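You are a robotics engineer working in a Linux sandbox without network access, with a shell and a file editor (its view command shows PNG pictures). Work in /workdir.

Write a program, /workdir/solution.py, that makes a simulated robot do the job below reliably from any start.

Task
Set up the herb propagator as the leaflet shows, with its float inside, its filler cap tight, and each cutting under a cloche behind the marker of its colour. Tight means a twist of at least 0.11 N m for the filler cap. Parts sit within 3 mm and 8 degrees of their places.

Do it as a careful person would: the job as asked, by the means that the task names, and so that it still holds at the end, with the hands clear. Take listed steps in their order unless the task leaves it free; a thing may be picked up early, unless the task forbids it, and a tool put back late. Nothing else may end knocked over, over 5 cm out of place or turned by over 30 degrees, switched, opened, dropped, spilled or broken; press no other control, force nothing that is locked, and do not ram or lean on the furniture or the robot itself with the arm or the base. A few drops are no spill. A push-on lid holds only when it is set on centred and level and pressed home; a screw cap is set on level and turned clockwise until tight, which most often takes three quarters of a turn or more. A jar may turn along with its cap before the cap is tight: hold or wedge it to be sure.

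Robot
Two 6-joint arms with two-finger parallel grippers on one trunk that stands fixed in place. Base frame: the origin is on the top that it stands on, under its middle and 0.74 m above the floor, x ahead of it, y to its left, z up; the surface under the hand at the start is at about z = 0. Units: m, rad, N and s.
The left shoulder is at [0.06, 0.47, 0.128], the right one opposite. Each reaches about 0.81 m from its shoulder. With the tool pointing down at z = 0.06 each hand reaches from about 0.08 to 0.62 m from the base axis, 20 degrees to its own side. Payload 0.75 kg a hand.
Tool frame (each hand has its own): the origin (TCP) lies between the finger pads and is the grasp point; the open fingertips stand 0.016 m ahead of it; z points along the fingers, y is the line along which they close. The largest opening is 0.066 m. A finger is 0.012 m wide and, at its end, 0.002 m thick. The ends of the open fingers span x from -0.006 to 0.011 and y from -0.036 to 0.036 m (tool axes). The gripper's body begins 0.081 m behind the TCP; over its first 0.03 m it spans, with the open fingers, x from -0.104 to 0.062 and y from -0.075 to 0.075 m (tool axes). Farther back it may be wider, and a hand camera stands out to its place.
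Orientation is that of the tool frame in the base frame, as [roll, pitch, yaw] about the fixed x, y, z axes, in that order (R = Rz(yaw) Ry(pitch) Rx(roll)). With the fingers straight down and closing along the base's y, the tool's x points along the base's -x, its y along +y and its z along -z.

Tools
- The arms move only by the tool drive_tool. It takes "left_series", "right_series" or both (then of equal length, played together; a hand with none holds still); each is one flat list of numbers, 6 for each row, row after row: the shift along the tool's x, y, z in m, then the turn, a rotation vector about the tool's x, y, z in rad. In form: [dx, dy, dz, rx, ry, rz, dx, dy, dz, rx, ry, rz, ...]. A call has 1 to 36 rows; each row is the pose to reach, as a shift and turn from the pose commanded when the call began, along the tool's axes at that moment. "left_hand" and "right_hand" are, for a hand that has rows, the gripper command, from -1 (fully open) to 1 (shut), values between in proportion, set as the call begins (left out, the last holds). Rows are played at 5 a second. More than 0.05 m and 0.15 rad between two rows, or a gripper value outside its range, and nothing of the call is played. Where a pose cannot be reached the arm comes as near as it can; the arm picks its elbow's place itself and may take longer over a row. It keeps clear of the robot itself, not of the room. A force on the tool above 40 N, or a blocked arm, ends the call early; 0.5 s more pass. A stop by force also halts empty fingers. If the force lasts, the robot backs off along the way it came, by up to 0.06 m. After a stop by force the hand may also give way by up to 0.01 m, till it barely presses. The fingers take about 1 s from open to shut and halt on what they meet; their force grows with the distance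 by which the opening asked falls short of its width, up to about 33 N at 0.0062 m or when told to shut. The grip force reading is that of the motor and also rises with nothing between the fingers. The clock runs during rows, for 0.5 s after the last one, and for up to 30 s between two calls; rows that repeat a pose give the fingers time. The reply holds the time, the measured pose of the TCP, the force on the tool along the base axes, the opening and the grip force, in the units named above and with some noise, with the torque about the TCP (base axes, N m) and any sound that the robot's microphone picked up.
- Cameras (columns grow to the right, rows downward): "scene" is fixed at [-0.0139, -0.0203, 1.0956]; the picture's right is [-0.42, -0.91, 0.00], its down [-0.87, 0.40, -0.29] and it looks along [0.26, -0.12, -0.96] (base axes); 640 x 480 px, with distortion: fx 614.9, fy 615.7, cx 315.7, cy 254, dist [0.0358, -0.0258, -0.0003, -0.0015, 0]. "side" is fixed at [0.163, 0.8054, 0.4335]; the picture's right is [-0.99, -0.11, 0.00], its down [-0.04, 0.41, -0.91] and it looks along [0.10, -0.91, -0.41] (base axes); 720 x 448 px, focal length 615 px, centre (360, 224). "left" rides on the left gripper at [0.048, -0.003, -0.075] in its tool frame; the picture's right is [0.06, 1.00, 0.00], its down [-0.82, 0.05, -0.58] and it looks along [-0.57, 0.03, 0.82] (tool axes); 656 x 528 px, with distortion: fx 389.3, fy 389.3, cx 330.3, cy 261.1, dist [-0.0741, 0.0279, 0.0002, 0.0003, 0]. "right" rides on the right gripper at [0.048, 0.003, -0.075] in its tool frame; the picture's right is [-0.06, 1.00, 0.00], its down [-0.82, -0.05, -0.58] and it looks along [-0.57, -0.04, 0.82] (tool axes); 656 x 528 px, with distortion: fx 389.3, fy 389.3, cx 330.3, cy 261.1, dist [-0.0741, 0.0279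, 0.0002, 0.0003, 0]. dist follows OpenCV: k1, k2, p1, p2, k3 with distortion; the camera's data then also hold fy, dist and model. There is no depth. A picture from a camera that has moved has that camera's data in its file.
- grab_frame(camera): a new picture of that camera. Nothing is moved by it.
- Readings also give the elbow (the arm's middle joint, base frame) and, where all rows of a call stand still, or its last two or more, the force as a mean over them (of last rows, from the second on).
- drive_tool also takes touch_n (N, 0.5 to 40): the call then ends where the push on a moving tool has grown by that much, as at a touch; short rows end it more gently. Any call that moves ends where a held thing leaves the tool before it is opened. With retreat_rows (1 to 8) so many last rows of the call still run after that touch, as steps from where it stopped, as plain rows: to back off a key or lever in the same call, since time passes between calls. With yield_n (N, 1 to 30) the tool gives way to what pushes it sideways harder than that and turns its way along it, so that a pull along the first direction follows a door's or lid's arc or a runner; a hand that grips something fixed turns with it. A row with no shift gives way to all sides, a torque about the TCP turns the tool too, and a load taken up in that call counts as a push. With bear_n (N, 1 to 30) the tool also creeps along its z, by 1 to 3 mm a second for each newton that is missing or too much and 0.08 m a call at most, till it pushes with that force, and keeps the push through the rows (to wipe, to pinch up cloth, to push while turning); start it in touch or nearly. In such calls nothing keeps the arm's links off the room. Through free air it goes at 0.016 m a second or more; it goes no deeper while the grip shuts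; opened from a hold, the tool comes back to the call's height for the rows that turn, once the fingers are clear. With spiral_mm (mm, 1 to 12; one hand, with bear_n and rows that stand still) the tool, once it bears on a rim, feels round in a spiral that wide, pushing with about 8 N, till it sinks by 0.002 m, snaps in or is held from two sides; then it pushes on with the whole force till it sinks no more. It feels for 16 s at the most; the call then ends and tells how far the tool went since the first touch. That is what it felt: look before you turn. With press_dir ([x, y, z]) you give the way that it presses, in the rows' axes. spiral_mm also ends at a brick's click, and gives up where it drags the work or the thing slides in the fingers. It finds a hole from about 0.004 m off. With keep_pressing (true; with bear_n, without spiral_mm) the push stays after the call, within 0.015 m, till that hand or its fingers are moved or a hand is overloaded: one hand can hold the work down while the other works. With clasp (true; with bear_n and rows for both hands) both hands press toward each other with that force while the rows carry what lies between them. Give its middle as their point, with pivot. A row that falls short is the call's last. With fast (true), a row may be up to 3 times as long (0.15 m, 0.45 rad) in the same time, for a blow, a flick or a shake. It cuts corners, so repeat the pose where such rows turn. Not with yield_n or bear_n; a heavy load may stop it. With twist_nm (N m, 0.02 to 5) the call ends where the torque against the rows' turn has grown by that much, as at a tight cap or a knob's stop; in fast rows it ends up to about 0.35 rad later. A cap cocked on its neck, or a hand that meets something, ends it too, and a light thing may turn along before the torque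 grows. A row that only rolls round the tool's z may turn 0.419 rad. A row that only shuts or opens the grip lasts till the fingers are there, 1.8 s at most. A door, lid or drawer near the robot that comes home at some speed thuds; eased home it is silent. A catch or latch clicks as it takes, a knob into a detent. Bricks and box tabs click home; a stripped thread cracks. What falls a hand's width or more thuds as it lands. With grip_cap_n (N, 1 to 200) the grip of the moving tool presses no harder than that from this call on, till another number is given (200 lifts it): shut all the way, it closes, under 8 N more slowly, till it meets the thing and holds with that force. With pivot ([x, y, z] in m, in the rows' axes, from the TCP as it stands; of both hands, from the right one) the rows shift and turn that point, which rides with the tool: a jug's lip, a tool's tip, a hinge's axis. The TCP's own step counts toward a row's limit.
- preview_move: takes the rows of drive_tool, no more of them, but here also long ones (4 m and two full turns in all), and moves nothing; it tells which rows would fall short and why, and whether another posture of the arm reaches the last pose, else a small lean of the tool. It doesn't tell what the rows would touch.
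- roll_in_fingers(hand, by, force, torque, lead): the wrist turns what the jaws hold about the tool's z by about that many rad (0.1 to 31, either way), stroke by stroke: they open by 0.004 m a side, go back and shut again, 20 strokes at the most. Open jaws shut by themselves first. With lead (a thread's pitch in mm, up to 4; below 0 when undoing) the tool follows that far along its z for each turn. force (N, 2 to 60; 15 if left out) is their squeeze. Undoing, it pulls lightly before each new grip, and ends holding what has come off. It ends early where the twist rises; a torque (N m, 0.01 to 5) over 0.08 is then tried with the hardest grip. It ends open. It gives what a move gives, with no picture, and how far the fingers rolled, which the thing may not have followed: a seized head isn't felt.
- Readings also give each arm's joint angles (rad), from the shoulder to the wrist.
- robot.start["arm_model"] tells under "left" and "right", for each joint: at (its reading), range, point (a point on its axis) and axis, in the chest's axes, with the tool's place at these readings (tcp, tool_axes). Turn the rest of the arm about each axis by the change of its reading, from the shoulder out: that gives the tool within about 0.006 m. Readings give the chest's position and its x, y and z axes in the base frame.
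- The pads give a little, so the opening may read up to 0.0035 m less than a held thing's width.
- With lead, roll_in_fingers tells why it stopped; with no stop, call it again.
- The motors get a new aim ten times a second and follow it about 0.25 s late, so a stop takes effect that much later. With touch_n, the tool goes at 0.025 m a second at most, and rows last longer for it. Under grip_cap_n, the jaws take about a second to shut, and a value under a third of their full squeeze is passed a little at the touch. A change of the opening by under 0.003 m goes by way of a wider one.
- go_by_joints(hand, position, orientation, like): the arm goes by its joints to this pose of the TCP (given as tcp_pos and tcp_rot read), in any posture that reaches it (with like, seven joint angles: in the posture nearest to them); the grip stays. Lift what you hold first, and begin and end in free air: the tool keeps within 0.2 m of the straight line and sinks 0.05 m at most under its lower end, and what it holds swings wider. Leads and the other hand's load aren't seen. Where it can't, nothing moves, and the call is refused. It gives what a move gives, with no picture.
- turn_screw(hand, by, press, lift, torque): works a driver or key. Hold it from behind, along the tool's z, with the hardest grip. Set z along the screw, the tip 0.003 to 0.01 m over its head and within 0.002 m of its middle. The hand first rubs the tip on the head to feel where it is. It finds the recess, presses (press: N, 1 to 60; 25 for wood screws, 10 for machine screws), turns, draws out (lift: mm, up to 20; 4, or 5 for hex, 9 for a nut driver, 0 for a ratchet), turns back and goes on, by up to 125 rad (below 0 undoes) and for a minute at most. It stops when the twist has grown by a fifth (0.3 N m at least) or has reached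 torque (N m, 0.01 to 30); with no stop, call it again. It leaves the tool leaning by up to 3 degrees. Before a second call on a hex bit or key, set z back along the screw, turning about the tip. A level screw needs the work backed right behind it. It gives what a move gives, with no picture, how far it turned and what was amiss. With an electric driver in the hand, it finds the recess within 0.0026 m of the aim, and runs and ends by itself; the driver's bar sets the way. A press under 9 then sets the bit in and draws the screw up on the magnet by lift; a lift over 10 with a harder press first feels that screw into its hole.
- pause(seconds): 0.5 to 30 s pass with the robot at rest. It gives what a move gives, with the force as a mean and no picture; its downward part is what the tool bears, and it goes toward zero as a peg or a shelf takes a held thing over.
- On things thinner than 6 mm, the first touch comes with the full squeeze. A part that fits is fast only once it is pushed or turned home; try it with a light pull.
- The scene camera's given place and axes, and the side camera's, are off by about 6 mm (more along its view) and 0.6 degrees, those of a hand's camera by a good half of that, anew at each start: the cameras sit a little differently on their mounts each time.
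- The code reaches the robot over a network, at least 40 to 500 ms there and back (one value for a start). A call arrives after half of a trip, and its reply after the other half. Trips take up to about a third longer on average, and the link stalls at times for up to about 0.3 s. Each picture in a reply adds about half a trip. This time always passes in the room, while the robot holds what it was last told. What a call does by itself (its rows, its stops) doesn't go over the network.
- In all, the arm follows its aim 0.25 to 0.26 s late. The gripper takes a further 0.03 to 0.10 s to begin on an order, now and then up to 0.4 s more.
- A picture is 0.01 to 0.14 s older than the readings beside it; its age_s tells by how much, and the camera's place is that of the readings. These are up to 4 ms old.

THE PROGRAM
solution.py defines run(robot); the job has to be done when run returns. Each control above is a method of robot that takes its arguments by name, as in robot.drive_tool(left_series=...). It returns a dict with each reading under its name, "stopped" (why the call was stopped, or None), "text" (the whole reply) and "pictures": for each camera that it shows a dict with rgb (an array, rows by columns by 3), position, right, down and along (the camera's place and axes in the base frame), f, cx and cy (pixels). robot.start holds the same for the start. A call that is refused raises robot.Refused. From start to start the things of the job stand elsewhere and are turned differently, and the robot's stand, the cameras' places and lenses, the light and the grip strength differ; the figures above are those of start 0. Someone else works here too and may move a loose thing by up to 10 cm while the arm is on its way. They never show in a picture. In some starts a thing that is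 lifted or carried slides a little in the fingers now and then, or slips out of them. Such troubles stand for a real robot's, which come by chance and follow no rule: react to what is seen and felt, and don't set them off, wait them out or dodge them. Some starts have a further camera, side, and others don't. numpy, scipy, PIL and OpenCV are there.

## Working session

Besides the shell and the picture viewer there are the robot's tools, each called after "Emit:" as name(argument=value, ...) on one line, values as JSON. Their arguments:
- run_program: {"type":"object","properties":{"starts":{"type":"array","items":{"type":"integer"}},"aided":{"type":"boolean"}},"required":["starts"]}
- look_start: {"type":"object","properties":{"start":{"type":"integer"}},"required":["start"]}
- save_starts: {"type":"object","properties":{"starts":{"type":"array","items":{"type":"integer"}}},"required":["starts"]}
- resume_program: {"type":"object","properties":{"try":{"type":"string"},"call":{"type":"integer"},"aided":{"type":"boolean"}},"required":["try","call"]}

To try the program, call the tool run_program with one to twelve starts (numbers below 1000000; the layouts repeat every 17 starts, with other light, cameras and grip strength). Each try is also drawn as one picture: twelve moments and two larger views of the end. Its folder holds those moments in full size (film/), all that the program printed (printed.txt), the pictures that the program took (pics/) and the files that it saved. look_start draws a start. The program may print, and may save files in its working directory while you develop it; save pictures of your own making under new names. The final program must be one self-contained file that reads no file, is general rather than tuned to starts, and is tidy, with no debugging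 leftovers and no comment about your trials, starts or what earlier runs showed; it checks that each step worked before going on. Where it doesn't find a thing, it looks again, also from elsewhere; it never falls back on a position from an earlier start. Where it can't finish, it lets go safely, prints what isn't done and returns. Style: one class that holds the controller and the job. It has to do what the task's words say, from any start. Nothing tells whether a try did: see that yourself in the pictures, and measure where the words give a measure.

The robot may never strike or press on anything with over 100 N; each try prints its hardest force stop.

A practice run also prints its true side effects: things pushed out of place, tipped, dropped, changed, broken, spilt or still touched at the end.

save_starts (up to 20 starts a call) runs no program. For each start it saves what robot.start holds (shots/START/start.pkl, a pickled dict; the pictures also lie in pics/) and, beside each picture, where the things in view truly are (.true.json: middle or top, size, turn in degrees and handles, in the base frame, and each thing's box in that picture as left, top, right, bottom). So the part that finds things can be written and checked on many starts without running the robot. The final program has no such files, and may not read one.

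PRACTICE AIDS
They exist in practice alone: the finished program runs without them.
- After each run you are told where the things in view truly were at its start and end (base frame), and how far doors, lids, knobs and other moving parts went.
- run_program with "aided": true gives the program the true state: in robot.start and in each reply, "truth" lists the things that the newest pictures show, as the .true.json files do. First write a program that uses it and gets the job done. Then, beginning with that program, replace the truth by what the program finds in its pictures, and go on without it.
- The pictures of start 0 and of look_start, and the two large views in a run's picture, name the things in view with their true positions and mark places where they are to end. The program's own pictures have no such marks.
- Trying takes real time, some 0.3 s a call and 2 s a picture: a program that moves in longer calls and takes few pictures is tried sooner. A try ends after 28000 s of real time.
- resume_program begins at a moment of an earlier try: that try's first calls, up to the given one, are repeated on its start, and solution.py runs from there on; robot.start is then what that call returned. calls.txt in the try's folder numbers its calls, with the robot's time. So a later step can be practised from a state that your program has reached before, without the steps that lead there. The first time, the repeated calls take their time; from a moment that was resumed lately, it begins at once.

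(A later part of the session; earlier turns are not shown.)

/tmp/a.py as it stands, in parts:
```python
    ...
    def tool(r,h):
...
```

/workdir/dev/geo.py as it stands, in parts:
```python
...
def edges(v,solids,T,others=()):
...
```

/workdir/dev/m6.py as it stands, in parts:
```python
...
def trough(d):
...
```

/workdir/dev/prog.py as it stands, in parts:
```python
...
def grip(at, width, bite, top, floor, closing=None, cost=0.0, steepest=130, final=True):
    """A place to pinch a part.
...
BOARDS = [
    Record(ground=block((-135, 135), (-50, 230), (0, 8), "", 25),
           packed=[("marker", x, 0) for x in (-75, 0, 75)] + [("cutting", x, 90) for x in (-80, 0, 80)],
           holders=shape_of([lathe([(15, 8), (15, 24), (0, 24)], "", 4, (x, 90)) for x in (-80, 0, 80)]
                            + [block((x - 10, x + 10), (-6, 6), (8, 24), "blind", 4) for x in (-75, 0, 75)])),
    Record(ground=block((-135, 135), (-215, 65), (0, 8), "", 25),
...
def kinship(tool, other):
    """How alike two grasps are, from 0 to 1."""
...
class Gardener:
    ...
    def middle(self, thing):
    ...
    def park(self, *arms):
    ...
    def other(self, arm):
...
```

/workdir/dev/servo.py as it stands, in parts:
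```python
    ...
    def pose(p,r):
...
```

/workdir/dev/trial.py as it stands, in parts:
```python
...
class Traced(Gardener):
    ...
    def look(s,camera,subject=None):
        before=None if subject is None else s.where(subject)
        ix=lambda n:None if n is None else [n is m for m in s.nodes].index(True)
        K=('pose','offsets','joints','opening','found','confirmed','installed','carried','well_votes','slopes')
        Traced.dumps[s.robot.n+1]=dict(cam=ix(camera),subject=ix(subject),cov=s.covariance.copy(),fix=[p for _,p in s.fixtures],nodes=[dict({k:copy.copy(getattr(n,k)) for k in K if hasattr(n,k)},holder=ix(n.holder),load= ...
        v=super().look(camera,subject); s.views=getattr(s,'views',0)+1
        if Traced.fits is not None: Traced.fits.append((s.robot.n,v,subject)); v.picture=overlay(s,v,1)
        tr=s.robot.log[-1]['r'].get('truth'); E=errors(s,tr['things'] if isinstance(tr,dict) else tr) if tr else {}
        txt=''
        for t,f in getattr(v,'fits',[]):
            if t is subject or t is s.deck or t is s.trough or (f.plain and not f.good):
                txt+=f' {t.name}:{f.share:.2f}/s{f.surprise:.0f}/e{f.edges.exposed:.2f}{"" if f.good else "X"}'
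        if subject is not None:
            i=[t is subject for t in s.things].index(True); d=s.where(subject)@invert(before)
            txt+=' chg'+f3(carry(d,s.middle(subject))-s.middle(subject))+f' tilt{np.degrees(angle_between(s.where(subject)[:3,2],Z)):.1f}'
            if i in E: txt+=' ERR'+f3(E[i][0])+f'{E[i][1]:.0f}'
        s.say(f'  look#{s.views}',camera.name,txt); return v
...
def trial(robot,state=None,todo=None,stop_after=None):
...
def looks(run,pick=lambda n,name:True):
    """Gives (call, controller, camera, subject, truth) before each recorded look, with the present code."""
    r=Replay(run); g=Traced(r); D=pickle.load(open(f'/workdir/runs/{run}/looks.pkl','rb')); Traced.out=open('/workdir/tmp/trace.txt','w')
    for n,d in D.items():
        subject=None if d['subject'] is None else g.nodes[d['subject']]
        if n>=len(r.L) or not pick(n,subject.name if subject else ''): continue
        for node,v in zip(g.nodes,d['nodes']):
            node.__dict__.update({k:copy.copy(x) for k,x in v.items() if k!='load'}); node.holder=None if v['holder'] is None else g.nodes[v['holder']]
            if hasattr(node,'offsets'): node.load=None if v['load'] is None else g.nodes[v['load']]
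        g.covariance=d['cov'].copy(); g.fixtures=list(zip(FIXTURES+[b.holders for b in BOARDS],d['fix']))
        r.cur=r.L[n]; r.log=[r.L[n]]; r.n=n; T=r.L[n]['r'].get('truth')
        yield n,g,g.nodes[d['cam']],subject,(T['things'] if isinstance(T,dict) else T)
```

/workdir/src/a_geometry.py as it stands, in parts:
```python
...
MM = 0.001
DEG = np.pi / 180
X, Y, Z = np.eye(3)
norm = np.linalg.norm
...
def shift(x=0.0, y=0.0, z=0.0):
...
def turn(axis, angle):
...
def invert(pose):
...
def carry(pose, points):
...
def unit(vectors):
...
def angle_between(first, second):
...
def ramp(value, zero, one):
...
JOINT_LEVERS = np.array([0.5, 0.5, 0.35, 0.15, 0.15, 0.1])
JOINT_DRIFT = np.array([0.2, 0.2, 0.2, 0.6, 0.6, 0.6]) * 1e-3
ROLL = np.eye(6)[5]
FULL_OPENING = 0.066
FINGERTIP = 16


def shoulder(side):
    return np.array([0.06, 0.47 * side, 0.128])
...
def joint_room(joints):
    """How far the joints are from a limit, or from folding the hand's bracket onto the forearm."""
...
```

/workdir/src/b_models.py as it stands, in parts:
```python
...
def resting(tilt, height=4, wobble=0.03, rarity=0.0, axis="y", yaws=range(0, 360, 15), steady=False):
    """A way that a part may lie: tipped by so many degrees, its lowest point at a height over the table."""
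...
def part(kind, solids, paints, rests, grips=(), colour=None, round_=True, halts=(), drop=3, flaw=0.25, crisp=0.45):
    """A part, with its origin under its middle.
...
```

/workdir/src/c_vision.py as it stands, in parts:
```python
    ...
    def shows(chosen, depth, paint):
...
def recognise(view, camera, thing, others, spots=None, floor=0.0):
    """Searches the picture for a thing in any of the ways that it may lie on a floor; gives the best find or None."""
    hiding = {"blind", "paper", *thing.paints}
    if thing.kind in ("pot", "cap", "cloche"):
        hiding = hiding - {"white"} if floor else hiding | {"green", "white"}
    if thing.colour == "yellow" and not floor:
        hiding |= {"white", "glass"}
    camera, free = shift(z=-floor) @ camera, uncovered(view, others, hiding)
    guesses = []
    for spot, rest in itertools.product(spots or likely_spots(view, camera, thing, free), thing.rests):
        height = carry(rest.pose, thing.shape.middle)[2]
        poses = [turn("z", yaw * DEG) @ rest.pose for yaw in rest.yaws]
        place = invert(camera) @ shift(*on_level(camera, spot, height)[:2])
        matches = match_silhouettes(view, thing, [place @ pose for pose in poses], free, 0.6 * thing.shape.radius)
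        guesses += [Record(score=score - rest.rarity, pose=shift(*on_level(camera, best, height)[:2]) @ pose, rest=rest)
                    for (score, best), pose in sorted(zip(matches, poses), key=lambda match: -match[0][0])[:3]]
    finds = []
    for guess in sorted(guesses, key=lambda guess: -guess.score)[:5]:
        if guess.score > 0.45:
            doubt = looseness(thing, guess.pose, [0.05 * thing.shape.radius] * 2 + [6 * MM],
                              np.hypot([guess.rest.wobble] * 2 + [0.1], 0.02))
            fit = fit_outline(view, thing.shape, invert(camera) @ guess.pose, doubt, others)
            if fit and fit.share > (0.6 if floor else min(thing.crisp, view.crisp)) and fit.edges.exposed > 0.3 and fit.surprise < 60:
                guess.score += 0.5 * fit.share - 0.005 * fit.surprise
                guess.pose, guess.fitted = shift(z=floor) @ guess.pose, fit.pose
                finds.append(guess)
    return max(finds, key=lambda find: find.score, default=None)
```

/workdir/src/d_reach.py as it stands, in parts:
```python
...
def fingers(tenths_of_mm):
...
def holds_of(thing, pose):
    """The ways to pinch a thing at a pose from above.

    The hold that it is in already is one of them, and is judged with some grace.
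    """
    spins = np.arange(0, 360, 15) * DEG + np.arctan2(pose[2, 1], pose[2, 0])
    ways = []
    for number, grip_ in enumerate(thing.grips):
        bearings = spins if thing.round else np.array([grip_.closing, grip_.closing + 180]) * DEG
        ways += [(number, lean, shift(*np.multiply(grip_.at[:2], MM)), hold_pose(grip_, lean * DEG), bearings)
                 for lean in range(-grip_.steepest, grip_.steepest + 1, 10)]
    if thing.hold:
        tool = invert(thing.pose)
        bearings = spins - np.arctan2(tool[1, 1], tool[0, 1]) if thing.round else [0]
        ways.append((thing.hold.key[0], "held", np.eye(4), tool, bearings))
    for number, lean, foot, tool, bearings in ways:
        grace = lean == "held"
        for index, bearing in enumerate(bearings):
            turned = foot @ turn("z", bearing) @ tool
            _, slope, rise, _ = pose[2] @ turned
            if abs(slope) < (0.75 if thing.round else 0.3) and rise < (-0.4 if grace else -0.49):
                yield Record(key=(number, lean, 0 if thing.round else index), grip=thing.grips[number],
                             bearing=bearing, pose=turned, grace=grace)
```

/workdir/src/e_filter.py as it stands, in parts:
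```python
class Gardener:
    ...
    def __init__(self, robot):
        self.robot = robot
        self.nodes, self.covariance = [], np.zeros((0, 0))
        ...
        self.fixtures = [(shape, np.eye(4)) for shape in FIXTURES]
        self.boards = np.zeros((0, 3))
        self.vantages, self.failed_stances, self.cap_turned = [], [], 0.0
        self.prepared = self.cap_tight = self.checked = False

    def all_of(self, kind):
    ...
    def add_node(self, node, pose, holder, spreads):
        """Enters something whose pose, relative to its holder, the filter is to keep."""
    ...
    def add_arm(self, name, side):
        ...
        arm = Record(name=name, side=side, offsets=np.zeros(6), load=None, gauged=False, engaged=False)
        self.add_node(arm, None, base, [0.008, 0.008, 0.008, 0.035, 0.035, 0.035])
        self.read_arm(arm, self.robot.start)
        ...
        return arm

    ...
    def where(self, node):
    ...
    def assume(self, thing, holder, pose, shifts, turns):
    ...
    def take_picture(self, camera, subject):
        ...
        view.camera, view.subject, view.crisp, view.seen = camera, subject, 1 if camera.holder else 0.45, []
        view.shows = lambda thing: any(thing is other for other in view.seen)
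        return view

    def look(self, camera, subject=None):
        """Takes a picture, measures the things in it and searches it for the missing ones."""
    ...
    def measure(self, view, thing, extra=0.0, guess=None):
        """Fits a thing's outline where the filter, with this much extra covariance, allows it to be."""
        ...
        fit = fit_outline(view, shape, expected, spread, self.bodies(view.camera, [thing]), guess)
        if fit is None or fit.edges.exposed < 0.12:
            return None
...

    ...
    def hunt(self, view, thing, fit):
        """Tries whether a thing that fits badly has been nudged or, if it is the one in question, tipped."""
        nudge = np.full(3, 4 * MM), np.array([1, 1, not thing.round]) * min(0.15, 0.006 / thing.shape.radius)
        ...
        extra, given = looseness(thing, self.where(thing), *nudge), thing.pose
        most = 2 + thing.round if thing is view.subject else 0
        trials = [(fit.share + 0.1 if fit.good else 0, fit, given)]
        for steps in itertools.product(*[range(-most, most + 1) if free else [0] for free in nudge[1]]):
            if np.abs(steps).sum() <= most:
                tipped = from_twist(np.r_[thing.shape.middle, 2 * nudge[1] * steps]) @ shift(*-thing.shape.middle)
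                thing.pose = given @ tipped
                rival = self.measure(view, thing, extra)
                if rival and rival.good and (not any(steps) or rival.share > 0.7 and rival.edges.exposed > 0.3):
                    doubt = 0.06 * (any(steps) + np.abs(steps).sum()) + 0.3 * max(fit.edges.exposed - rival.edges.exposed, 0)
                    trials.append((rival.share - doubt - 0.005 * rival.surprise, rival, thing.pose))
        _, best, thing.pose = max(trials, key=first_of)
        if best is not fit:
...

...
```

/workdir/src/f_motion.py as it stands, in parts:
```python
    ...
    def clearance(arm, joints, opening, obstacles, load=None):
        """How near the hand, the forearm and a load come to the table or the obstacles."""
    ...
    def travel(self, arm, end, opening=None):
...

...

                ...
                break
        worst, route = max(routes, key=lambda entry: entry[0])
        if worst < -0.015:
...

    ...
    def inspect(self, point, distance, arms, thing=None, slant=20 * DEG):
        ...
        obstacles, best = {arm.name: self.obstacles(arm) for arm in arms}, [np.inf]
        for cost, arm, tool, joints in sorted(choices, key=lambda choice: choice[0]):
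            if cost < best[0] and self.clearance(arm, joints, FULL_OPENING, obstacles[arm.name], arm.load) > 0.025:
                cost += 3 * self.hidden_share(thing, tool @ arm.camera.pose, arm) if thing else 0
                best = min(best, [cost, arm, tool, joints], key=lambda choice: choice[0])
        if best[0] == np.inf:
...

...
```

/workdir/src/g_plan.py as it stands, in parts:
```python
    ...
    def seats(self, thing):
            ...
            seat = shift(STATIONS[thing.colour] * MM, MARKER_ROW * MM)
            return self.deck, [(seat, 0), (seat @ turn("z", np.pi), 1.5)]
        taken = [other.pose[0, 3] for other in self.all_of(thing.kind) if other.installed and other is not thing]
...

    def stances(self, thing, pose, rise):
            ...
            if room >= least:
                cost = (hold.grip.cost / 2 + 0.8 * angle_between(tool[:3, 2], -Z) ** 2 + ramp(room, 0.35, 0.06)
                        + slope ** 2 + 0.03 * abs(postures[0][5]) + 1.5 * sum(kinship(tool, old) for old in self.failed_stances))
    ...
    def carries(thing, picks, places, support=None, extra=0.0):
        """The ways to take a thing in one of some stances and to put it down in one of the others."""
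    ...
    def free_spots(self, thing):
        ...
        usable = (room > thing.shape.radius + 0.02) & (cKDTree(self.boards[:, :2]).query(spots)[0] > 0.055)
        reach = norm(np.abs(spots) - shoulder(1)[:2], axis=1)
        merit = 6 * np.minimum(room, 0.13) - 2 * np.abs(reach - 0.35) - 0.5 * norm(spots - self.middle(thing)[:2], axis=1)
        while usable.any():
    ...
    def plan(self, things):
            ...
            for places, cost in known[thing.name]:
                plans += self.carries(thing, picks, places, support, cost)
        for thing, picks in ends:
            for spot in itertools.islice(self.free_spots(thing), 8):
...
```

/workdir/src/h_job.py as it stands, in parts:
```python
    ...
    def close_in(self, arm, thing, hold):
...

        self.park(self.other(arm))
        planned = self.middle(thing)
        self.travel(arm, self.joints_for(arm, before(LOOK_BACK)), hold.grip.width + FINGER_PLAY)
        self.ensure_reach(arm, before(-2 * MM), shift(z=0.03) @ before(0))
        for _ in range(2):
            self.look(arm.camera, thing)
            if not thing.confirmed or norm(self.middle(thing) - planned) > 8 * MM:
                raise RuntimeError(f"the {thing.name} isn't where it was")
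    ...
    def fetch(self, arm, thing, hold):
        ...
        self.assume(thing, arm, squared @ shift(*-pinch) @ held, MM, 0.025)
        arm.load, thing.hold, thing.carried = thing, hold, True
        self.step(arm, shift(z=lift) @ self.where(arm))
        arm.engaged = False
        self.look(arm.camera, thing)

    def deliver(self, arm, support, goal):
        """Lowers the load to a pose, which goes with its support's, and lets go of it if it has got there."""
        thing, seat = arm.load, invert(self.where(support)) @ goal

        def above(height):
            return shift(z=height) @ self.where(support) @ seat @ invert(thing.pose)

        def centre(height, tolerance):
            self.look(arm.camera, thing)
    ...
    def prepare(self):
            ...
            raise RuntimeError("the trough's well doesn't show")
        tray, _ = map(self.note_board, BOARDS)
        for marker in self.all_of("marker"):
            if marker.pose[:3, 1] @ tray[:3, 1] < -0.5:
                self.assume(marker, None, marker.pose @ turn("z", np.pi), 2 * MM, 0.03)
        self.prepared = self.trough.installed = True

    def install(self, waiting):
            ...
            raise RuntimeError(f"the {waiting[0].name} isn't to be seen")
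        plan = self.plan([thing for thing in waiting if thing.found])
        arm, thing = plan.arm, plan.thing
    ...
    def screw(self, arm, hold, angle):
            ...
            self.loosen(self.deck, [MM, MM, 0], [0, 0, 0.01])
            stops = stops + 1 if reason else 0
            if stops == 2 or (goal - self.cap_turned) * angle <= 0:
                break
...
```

View /workdir/tmp/m.png

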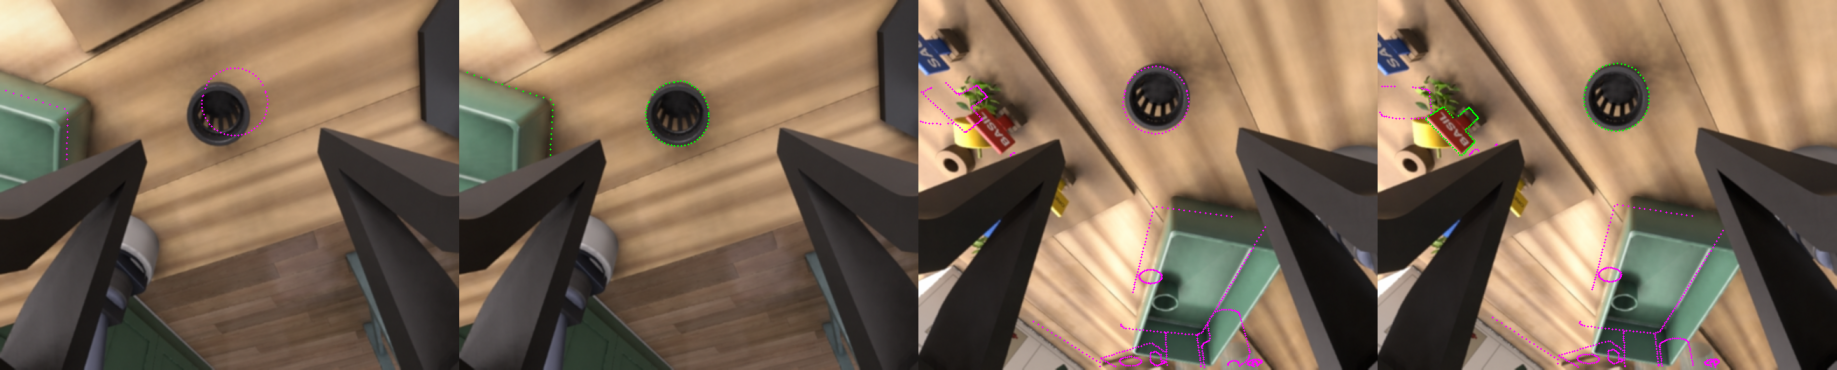

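```bash
cd /workdir/dev && python - <<'EOF'
from ed import sub
sub('a_geometry.py','''JOINT_DRIFT = np.array([0.2''','''JOINT_DOUBT = np.array([8, 8, 8, 35, 35, 35]) * 1e-3
JOINT_DRIFT = np.array([0.2''',
'''FINGERTIP = 16
''','''FINGERTIP = 16
PADS = shift(z=0.01)
HAND_CAMERA = np.array([0.048, 0, -0.075])
''')
sub('e_filter.py','''self.add_node(arm, None, base, [0.008, 0.008, 0.008, 0.035, 0.035, 0.035])''','''self.add_node(arm, None, base, JOINT_DOUBT)''',
'''        view.shows = lambda''','''        view.glimpse = 0.4 if camera.holder and not camera.holder.gauged else 0.12
        view.shows = lambda''',
'''fit.edges.exposed < 0.12:''','''fit.edges.exposed < view.glimpse:''',
'''has been nudged or, if it is the one in question, tipped."""''','''has been nudged, tipped, or swung between the fingers."""''',
'''        most = 2 + thing.round if thing is view.subject else 0
        trials = [(fit.share + 0.1 if fit.good else 0, fit, given)]
''','''        most, guesses = 2 + thing.round if thing is view.subject else 0, []
''',
'''                thing.pose = given @ tipped
                rival = self.measure(view, thing, extra)
                if rival and rival.good and (not any(steps) or rival.share > 0.7 and rival.edges.exposed > 0.3):
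                    doubt = 0.06 * (any(steps) + np.abs(steps).sum()) + 0.3 * max(fit.edges.exposed - rival.edges.exposed, 0)
                    trials.append((rival.share - doubt - 0.005 * rival.surprise, rival, thing.pose))
''','''                guesses.append((given @ tipped, 0.06 * (any(steps) + np.abs(steps).sum())))
        if thing.hold and fit.share < 0.6:
            swings = np.arange(-96, 97, 12) * DEG
            guesses += [(PADS @ turn("y", swing) @ invert(PADS) @ given, 0.2) for swing in swings if swing]
        trials = [(fit.share + 0.1 if fit.good else 0, fit, given)]
        for thing.pose, doubt in guesses:
            rival = self.measure(view, thing, extra)
            if rival and rival.good and (not doubt or rival.share > 0.7 and rival.edges.exposed > 0.3):
                doubt += 0.3 * max(fit.edges.exposed - rival.edges.exposed, 0) + 0.005 * rival.surprise
                trials.append((rival.share - doubt, rival, thing.pose))
''',
'''        self.boards = np.zeros((0, 3))
''','''        self.boards, self.tray = np.zeros((0, 3)), np.eye(4)
''')
sub('d_reach.py','''                yield Record(key=(number, lean, 0 if thing.round else index), grip=thing.grips[number],
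                             bearing=bearing, pose=turned, grace=grace)''',
'''                sight = unit(carry(turned, HAND_CAMERA) - thing.shape.middle)
                edge_on = ramp(abs(sight[1]), 0.4, 0.1) if thing.kind == "marker" else 0
                yield Record(key=(number, lean, 0 if thing.round else index), grip=thing.grips[number],
                             cost=thing.grips[number].cost + edge_on, bearing=bearing, pose=turned, grace=grace)''',
'''judged with some grace.
''','''judged with some grace. A marker
    that the hand's camera sees edge-on is hard to measure, so such holds cost more.
''')
sub('g_plan.py','hold.grip.cost / 2','hold.cost / 2','''turn("z", np.pi), 1.5)]''','''turn("z", np.pi), 8)]''',
'''                plans += self.carries(thing, picks, places, support, cost)
''','''                plans += self.carries(thing, picks, places, support, cost + (thing.misses if thing.hold else 0))
''')
sub('h_job.py','''        arm.load, thing.hold, thing.carried = thing, hold, True
''','''        arm.load, thing.hold, thing.carried, thing.misses = thing, hold, True, 0
''',
'''        arm.engaged = False
        self.look(arm.camera, thing)

''','''        arm.engaged = False
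        self.watch_load(arm)

    def watch_load(self, arm):
        """Measures how the load sits in the fingers; if it has swung there, the carry needs a new plan."""
        thing, axis = arm.load, arm.load.pose[:3, 2]
        thing.misses = 0 if self.look(arm.camera, thing).shows(thing) else thing.misses + 1
        if angle_between(axis, thing.pose[:3, 2]) > 12 * DEG:
            raise RuntimeError(f"the {thing.name} has swung in the fingers")

''',
'''            self.look(arm.camera, thing)
            if support and not support.confirmed:''','''            self.watch_load(arm)
            if support and not support.confirmed:''',
'''        self.park(self.other(arm))
        for number in range(count):''','''        self.park(self.other(arm))
        if not arm.gauged:
            self.covariance[arm.slot, arm.slot] += np.diag(JOINT_DOUBT ** 2) / 4
        for number in range(count):''',
'''        tray, _ = map(self.note_board, BOARDS)
        for marker in self.all_of("marker"):
            if marker.pose[:3, 1] @ tray[:3, 1] < -0.5:
                self.assume(marker, None, marker.pose @ turn("z", np.pi), 2 * MM, 0.03)
        self.prepared = self.trough.installed = True
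''','''        self.tray, _ = map(self.note_board, BOARDS)
        self.prepared = self.trough.installed = True

    def face_markers(self):
        """A marker's outline doesn't tell its front, so it is taken to face as it was packed or set in."""
        for marker in self.all_of("marker"):
            stand = self.where(self.deck) if marker.carried else self.tray
            if not marker.holder and marker.pose[:3, 1] @ stand[:3, 1] < -0.5:
                self.assume(marker, None, marker.pose @ turn("z", np.pi), 2 * MM, 0.03)
''',
'''        plan = self.plan([thing''','''        self.face_markers()
        plan = self.plan([thing''',
'''            stops = stops + 1 if reason else 0
''','''            if reason and "torque" not in reason:
                raise RuntimeError(f"the stroke on the cap was cut short ({reason.split(';')[0]})")
            stops = stops + 1 if reason else 0
''')
sub('/workdir/dev/trial.py',"'well_votes','slopes')","'well_votes','slopes','gauged')",
'''        g.covariance=d['cov'].copy();''','''        for t in g.things: t.hold=any(t is a.load for a in g.arms) or None
        if 'gauged' not in d['nodes'][1]:
            for a in g.arms: a.gauged=g.trough.installed
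        g.covariance=d['cov'].copy();''')
EOF
cd .. && ./build.sh && cd dev && grep -h "  ! drive_tool" ../runs/02*/trace.txt | sed -E 's/^ *[0-9]+ +[0-9.]+ +//; s/row [0-9]+/row/; s/[0-9.]+/N/g' | cut -c1-170 | sort | uniq -c | sort -rn | head -20
python - <<'EOF'
from trial import *
ims=[]
for n,g,cam,sub,T in looks('025_start56',lambda n,_:n in (444,447,450,460,549)):
    b=sub.pose.copy(); t0=time.time()
    v=g.look(cam,sub)
    print(n,v.shows(sub),[round(float(f.share),2) for t,f in v.fits if t is sub][-16:],'tilt',np.degrees(angle_between(g.where(sub)[:3,2],Z)),[x['tilt'] for x in T if x['name']=='net pot'],time.time()-t0)
EOF
```

```text
     28 ! drive_tool stopped in row (left hand): the torque grew by the amount asked; the commanded pose is now the measured one [] 
      8 ! drive_tool stopped in row (right hand): the torque grew by the amount asked; the commanded pose is now the measured one [] 
      4 ! drive_tool stopped in row (left hand): the held thing left the tool; the commanded pose is now the measured one [] 
      2 ! drive_tool stopped in row (right hand): the held thing left the tool; the commanded pose is now the measured one [] 
444 True [0.23, 0.29, 0.21, 0.36, 0.44, 0.46, 0.38, 0.45, 0.44, 0.32, 0.48, 0.82, 0.46, 0.25, 0.23, 0.3] tilt 27.199919093213378 [28, 0, 0] 1.2676868438720703
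447 True [0.13, 0.09, 0.17, 0.32, 0.33, 0.3, 0.34, 0.32, 0.28, 0.23, 0.98, 0.98, 0.3, 0.24, 0.28, 0.19] tilt 45.54216079959298 [45, 0, 0] 1.7382230758666992
450 True [0.04, 0.09, 0.16, 0.23, 0.34, 0.38, 0.37, 0.26, 0.21, 0.23, 0.97, 0.97, 0.36, 0.25, 0.12, 0.25] tilt 45.49583776970319 [45, 0, 0] 1.6812782287597656
460 True [0.19, 0.2, 0.15, 0.17, 0.24, 0.1, 0.22, 0.22, 0.34, 0.45, 0.97, 0.97, 0.33, 0.21, 0.19, 0.21] tilt 46.02262862065408 [46, 0, 0] 1.7053790092468262
549 True [0.15, 0.31, 0.19, 0.17, 0.19, 0.16, 0.31, 0.31, 0.16, 0.2, 0.26, 0.21, 0.4, 0.99, 1.0, 0.5] tilt 84.56840897675355 [85, 0, 0] 1.712559461593628
```

```bash
cd /workdir && awk 'length>120{print FILENAME": "FNR": "$0}' src/*.py; cat > dev/lint.py <<'EOF'
import ast,collections,re,sys
src=open(sys.argv[1] if len(sys.argv)>1 else '/workdir/dev/prog.py').read(); tree=ast.parse(src)
loads=collections.Counter(n.id for n in ast.walk(tree) if isinstance(n,ast.Name) and isinstance(n.ctx,ast.Load))
attrs=collections.Counter(n.attr for n in ast.walk(tree) if isinstance(n,ast.Attribute) and isinstance(n.ctx,ast.Load))
for n in ast.walk(tree):
    if isinstance(n,ast.FunctionDef):
        if not loads[n.name] and not attrs[n.name]: print('unused function',n.name)
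        L={m.id for m in ast.walk(n) if isinstance(m,ast.Name) and isinstance(m.ctx,ast.Load)}
        for m in ast.walk(n):
            if isinstance(m,ast.Name) and isinstance(m.ctx,ast.Store) and m.id not in L and m.id!='_': print('unused local',n.name,m.id)
            if isinstance(m,ast.arg) and m.arg not in L and m.arg!='_': print('unused arg',n.name,m.arg)
    if isinstance(n,ast.Attribute) and isinstance(n.ctx,ast.Store) and not attrs[n.attr]: print('unused attr',n.attr)
    if isinstance(n,ast.Call) and getattr(n.func,'id','')=='Record':
        for k in n.keywords:
            if not attrs[k.arg]: print('unused field',k.arg)
for n in tree.body:
    if isinstance(n,ast.Assign):
        for m in ast.walk(n):
            if isinstance(m,ast.Name) and isinstance(m.ctx,ast.Store) and not loads[m.id]: print('unused global',m.id)
    if isinstance(n,(ast.Import,ast.ImportFrom)):
        for a in n.names:
            if not loads[a.asname or a.name]: print('unused import',a.name)
for i,l in enumerate(src.split('\n'),1):
    if len(l)>120: print('long',i)
EOF
python dev/lint.py
```

```text
src/b_models.py: 91:     return part("pot", solids, {"black": 1}, [resting(0, steady=True), resting(77, 4, 0.04, steady=True), resting(180, rarity=0.1)], grips, halts=[41], drop=14)
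src/b_models.py: 110:     return part("cloche", solids, {"glass": 0.85, "white": 0.15}, [resting(0, 6, 0.02, steady=True), resting(90, 4, 0.06, 0.1)],
src/c_vision.py: 328:             if fit and fit.share > (0.6 if floor else min(thing.crisp, view.crisp)) and fit.edges.exposed > 0.3 and fit.surprise < 60:
src/g_plan.py: 42:                         + slope ** 2 + 0.03 * abs(postures[0][5]) + 1.5 * sum(kinship(tool, old) for old in self.failed_stances))
src/g_plan.py: 78:         merit = 6 * np.minimum(room, 0.13) - 2 * np.abs(reach - 0.35) - 0.5 * norm(spots - self.middle(thing)[:2], axis=1)
src/h_job.py: 271:                 if joint_room(joints + notch) > 0.05 and self.clearance(arm, joints + notch, arm.opening, obstacles) > 0.01:
unused function run
unused function __init__
unused global X
long 367
long 386
long 776
long 1328
long 1364
long 1672
```

```bash
cd /workdir/dev && python - <<'EOF'
from ed import sub
sub('a_geometry.py','X, Y, Z = np.eye(3)','Y, Z = np.eye(3)[1:]')
sub('b_models.py','''    return part("pot", solids, {"black": 1}, [resting(0, steady=True), resting(77, 4, 0.04, steady=True), resting(180, rarity=0.1)], grips, halts=[41], drop=14)''',
'''    rests = [resting(0, steady=True), resting(77, 4, 0.04, steady=True), resting(180, rarity=0.1)]
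    return part("pot", solids, {"black": 1}, rests, grips, halts=[41], drop=14)''',
'''    return part("cloche", solids, {"glass": 0.85, "white": 0.15}, [resting(0, 6, 0.02, steady=True), resting(90, 4, 0.06, 0.1)],
                [grip((0, 0, 81), 16, 6, 84, 74.5, steepest=60)], halts=[67, 2.5])''',
'''    grips = [grip((0, 0, 81), 16, 6, 84, 74.5, steepest=60)]
    rests = [resting(0, 6, 0.02, steady=True), resting(90, 4, 0.06, 0.1)]
    return part("cloche", solids, {"glass": 0.85, "white": 0.15}, rests, grips, halts=[67, 2.5])''')
sub('c_vision.py','''    finds = []
    for guess in sorted(''','''    finds, crisp = [], 0.6 if floor else min(thing.crisp, view.crisp)
    for guess in sorted(''','''fit.share > (0.6 if floor else min(thing.crisp, view.crisp)) and''','''fit.share > crisp and''')
sub('g_plan.py','''                cost = (hold.cost / 2 + 0.8 * angle_between(tool[:3, 2], -Z) ** 2 + ramp(room, 0.35, 0.06)
                        + slope ** 2 + 0.03 * abs(postures[0][5]) + 1.5 * sum(kinship(tool, old) for old in self.failed_stances))''',
'''                failures = sum(kinship(tool, old) for old in self.failed_stances)
                cost = (hold.cost / 2 + 0.8 * angle_between(tool[:3, 2], -Z) ** 2 + ramp(room, 0.35, 0.06)
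                        + slope ** 2 + 0.03 * abs(postures[0][5]) + 1.5 * failures)''',
'''        reach = norm(np.abs(spots) - shoulder(1)[:2], axis=1)
        merit = 6 * np.minimum(room, 0.13) - 2 * np.abs(reach - 0.35) - 0.5 * norm(spots - self.middle(thing)[:2], axis=1)''',
'''        reach, away = norm(np.abs(spots) - shoulder(1)[:2], axis=1), norm(spots - self.middle(thing)[:2], axis=1)
        merit = 6 * np.minimum(room, 0.13) - 2 * np.abs(reach - 0.35) - 0.5 * away''')
sub('h_job.py','''                if joint_room(joints + notch) > 0.05 and self.clearance(arm, joints + notch, arm.opening, obstacles) > 0.01:
                    joints = joints + notch''','''                further = joints + notch
                if joint_room(further) > 0.05 and self.clearance(arm, further, arm.opening, obstacles) > 0.01:
                    joints = further''')
sub('f_motion.py','max(routes, key=lambda entry: entry[0])','max(routes, key=first_of)','sorted(choices, key=lambda choice: choice[0])','sorted(choices, key=first_of)','joints], key=lambda choice: choice[0])','joints], key=first_of)')
EOF
cd .. && ./build.sh && python dev/lint.py; cd dev; cat t_plan.py; time python t_plan.py 2>&1 | cut -c1-260 | tail -40
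```

```text
unused function run
unused function __init__
from tools import *
import multiprocessing as mp, os
def world(n):
    f=f'/workdir/tmp/world{n}.pkl'
    run=[r for r in SURVEYS if r.endswith(f'start{n}')][0]; r=Replay(run); g=Gardener(r)
    if not os.path.exists(f):
        keep={}
        for cam in r.frames(g):
            g.look(cam)
            for i,t in enumerate(g.things):
                if t.found: keep[i]=g.where(t)
        pickle.dump(keep,open(f,'wb')); g=Gardener(r)
    for i,P in pickle.load(open(f,'rb')).items():
        t=g.things[i]; g.assume(t,None,P,MM,.01); t.found=t.confirmed=True
    for i,e in errors(g,truth_start(n)).items():
        if norm(e[0])<.02: g.things[i].pose=shift(*-e[0])@g.things[i].pose
    for a in g.arms: g.set_joints(a,a.home)
    [g.note_board(b) for b in BOARDS]; g.trough.installed=True
    return g
def simulate(g):
    out=[]
    for kind in ('float','deck','cap','pot','cutting','cloche','marker'):
        for _ in range(7):
            W=[t for t in g.all_of(kind) if not t.installed]
            if not W: break
            try: p=g.plan(W)
            except RuntimeError as e:
                t=W[0]; out.append(f'!!{t.name}'); s,seats=g.seats(t); g.assume(t,s,seats[0][0],MM,.01); t.installed=True; continue
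            out.append(f"{p.thing.name[:2] if p.thing.colour else ''}{kind[:3]}:{p.arm.name[0]}{p.hold.key[0] or ''}/{p.hold.key[1]}={p.cost:.1f}{'' if p.support else '>T'}")
            g.assume(p.thing,p.support,invert(g.where(p.support))@p.goal,MM,.01); p.thing.installed=p.support is not None
    return out
def one(n):
    g=world(n); t0=time.time(); out=simulate(g)
    return f'{n} {time.time()-t0:.0f}s '+' '.join(o for o in out if '!' in o or '>' in o or float(o.split('=')[1])>1.0)
if __name__=='__main__':
    with mp.Pool(2) as p:
        for x in p.imap(one,[int(a) for a in sys.argv[1:]] or [int(r.split('start')[1]) for r in SURVEYS]): print(x,flush=True)
0 31s dec:l1/-10=5.4 pot:r/30=1.8 pot:r/-40=2.2 yecut:r/40=3.9
1 39s 
2 30s pot:r/-40=2.4 pot:l/60=2.0 yecut:l/40=1.9 recut:r/40=2.2 blmar:r1/-20=1.4 yemar:r1/-30=1.8
3 32s 
5 65s pot:r/-90=3.5>T pot:r/30=1.9 pot:r/-90=2.9>T pot:r/30=1.2 yecut:r1/110=6.1>T yecut:r/50=2.5 yemar:r1/40=2.0
7 39s dec:l/10=1.1 pot:r/-40=1.6 yemar:r/-10=4.3
8 44s recut:r/-100=3.5>T recut:l/-60=1.9 remar:r1/50=2.0
10 40s pot:r/50=1.6 yemar:r1/-10=1.1 blmar:r1/-10=1.8 remar:r1/-20=2.0
11 34s recut:r/-30=2.3 remar:r1/50=2.3
12 33s yecut:r/-60=3.5 remar:r1/-20=1.7
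13 34s pot:l/30=1.5 blmar:r1/-20=2.1 remar:r1/-20=2.3 yemar:r1/-20=2.4
15 33s recut:r/60=2.3 blmar:r1/0=1.3 yemar:r1/-20=2.4
16 40s pot:r/-40=1.3 pot:r/-90=2.6>T blmar:r1/-10=1.2 remar:r1/-20=2.9
real	4m23.956s
user	8m11.484s
sys	0m0.265s
```

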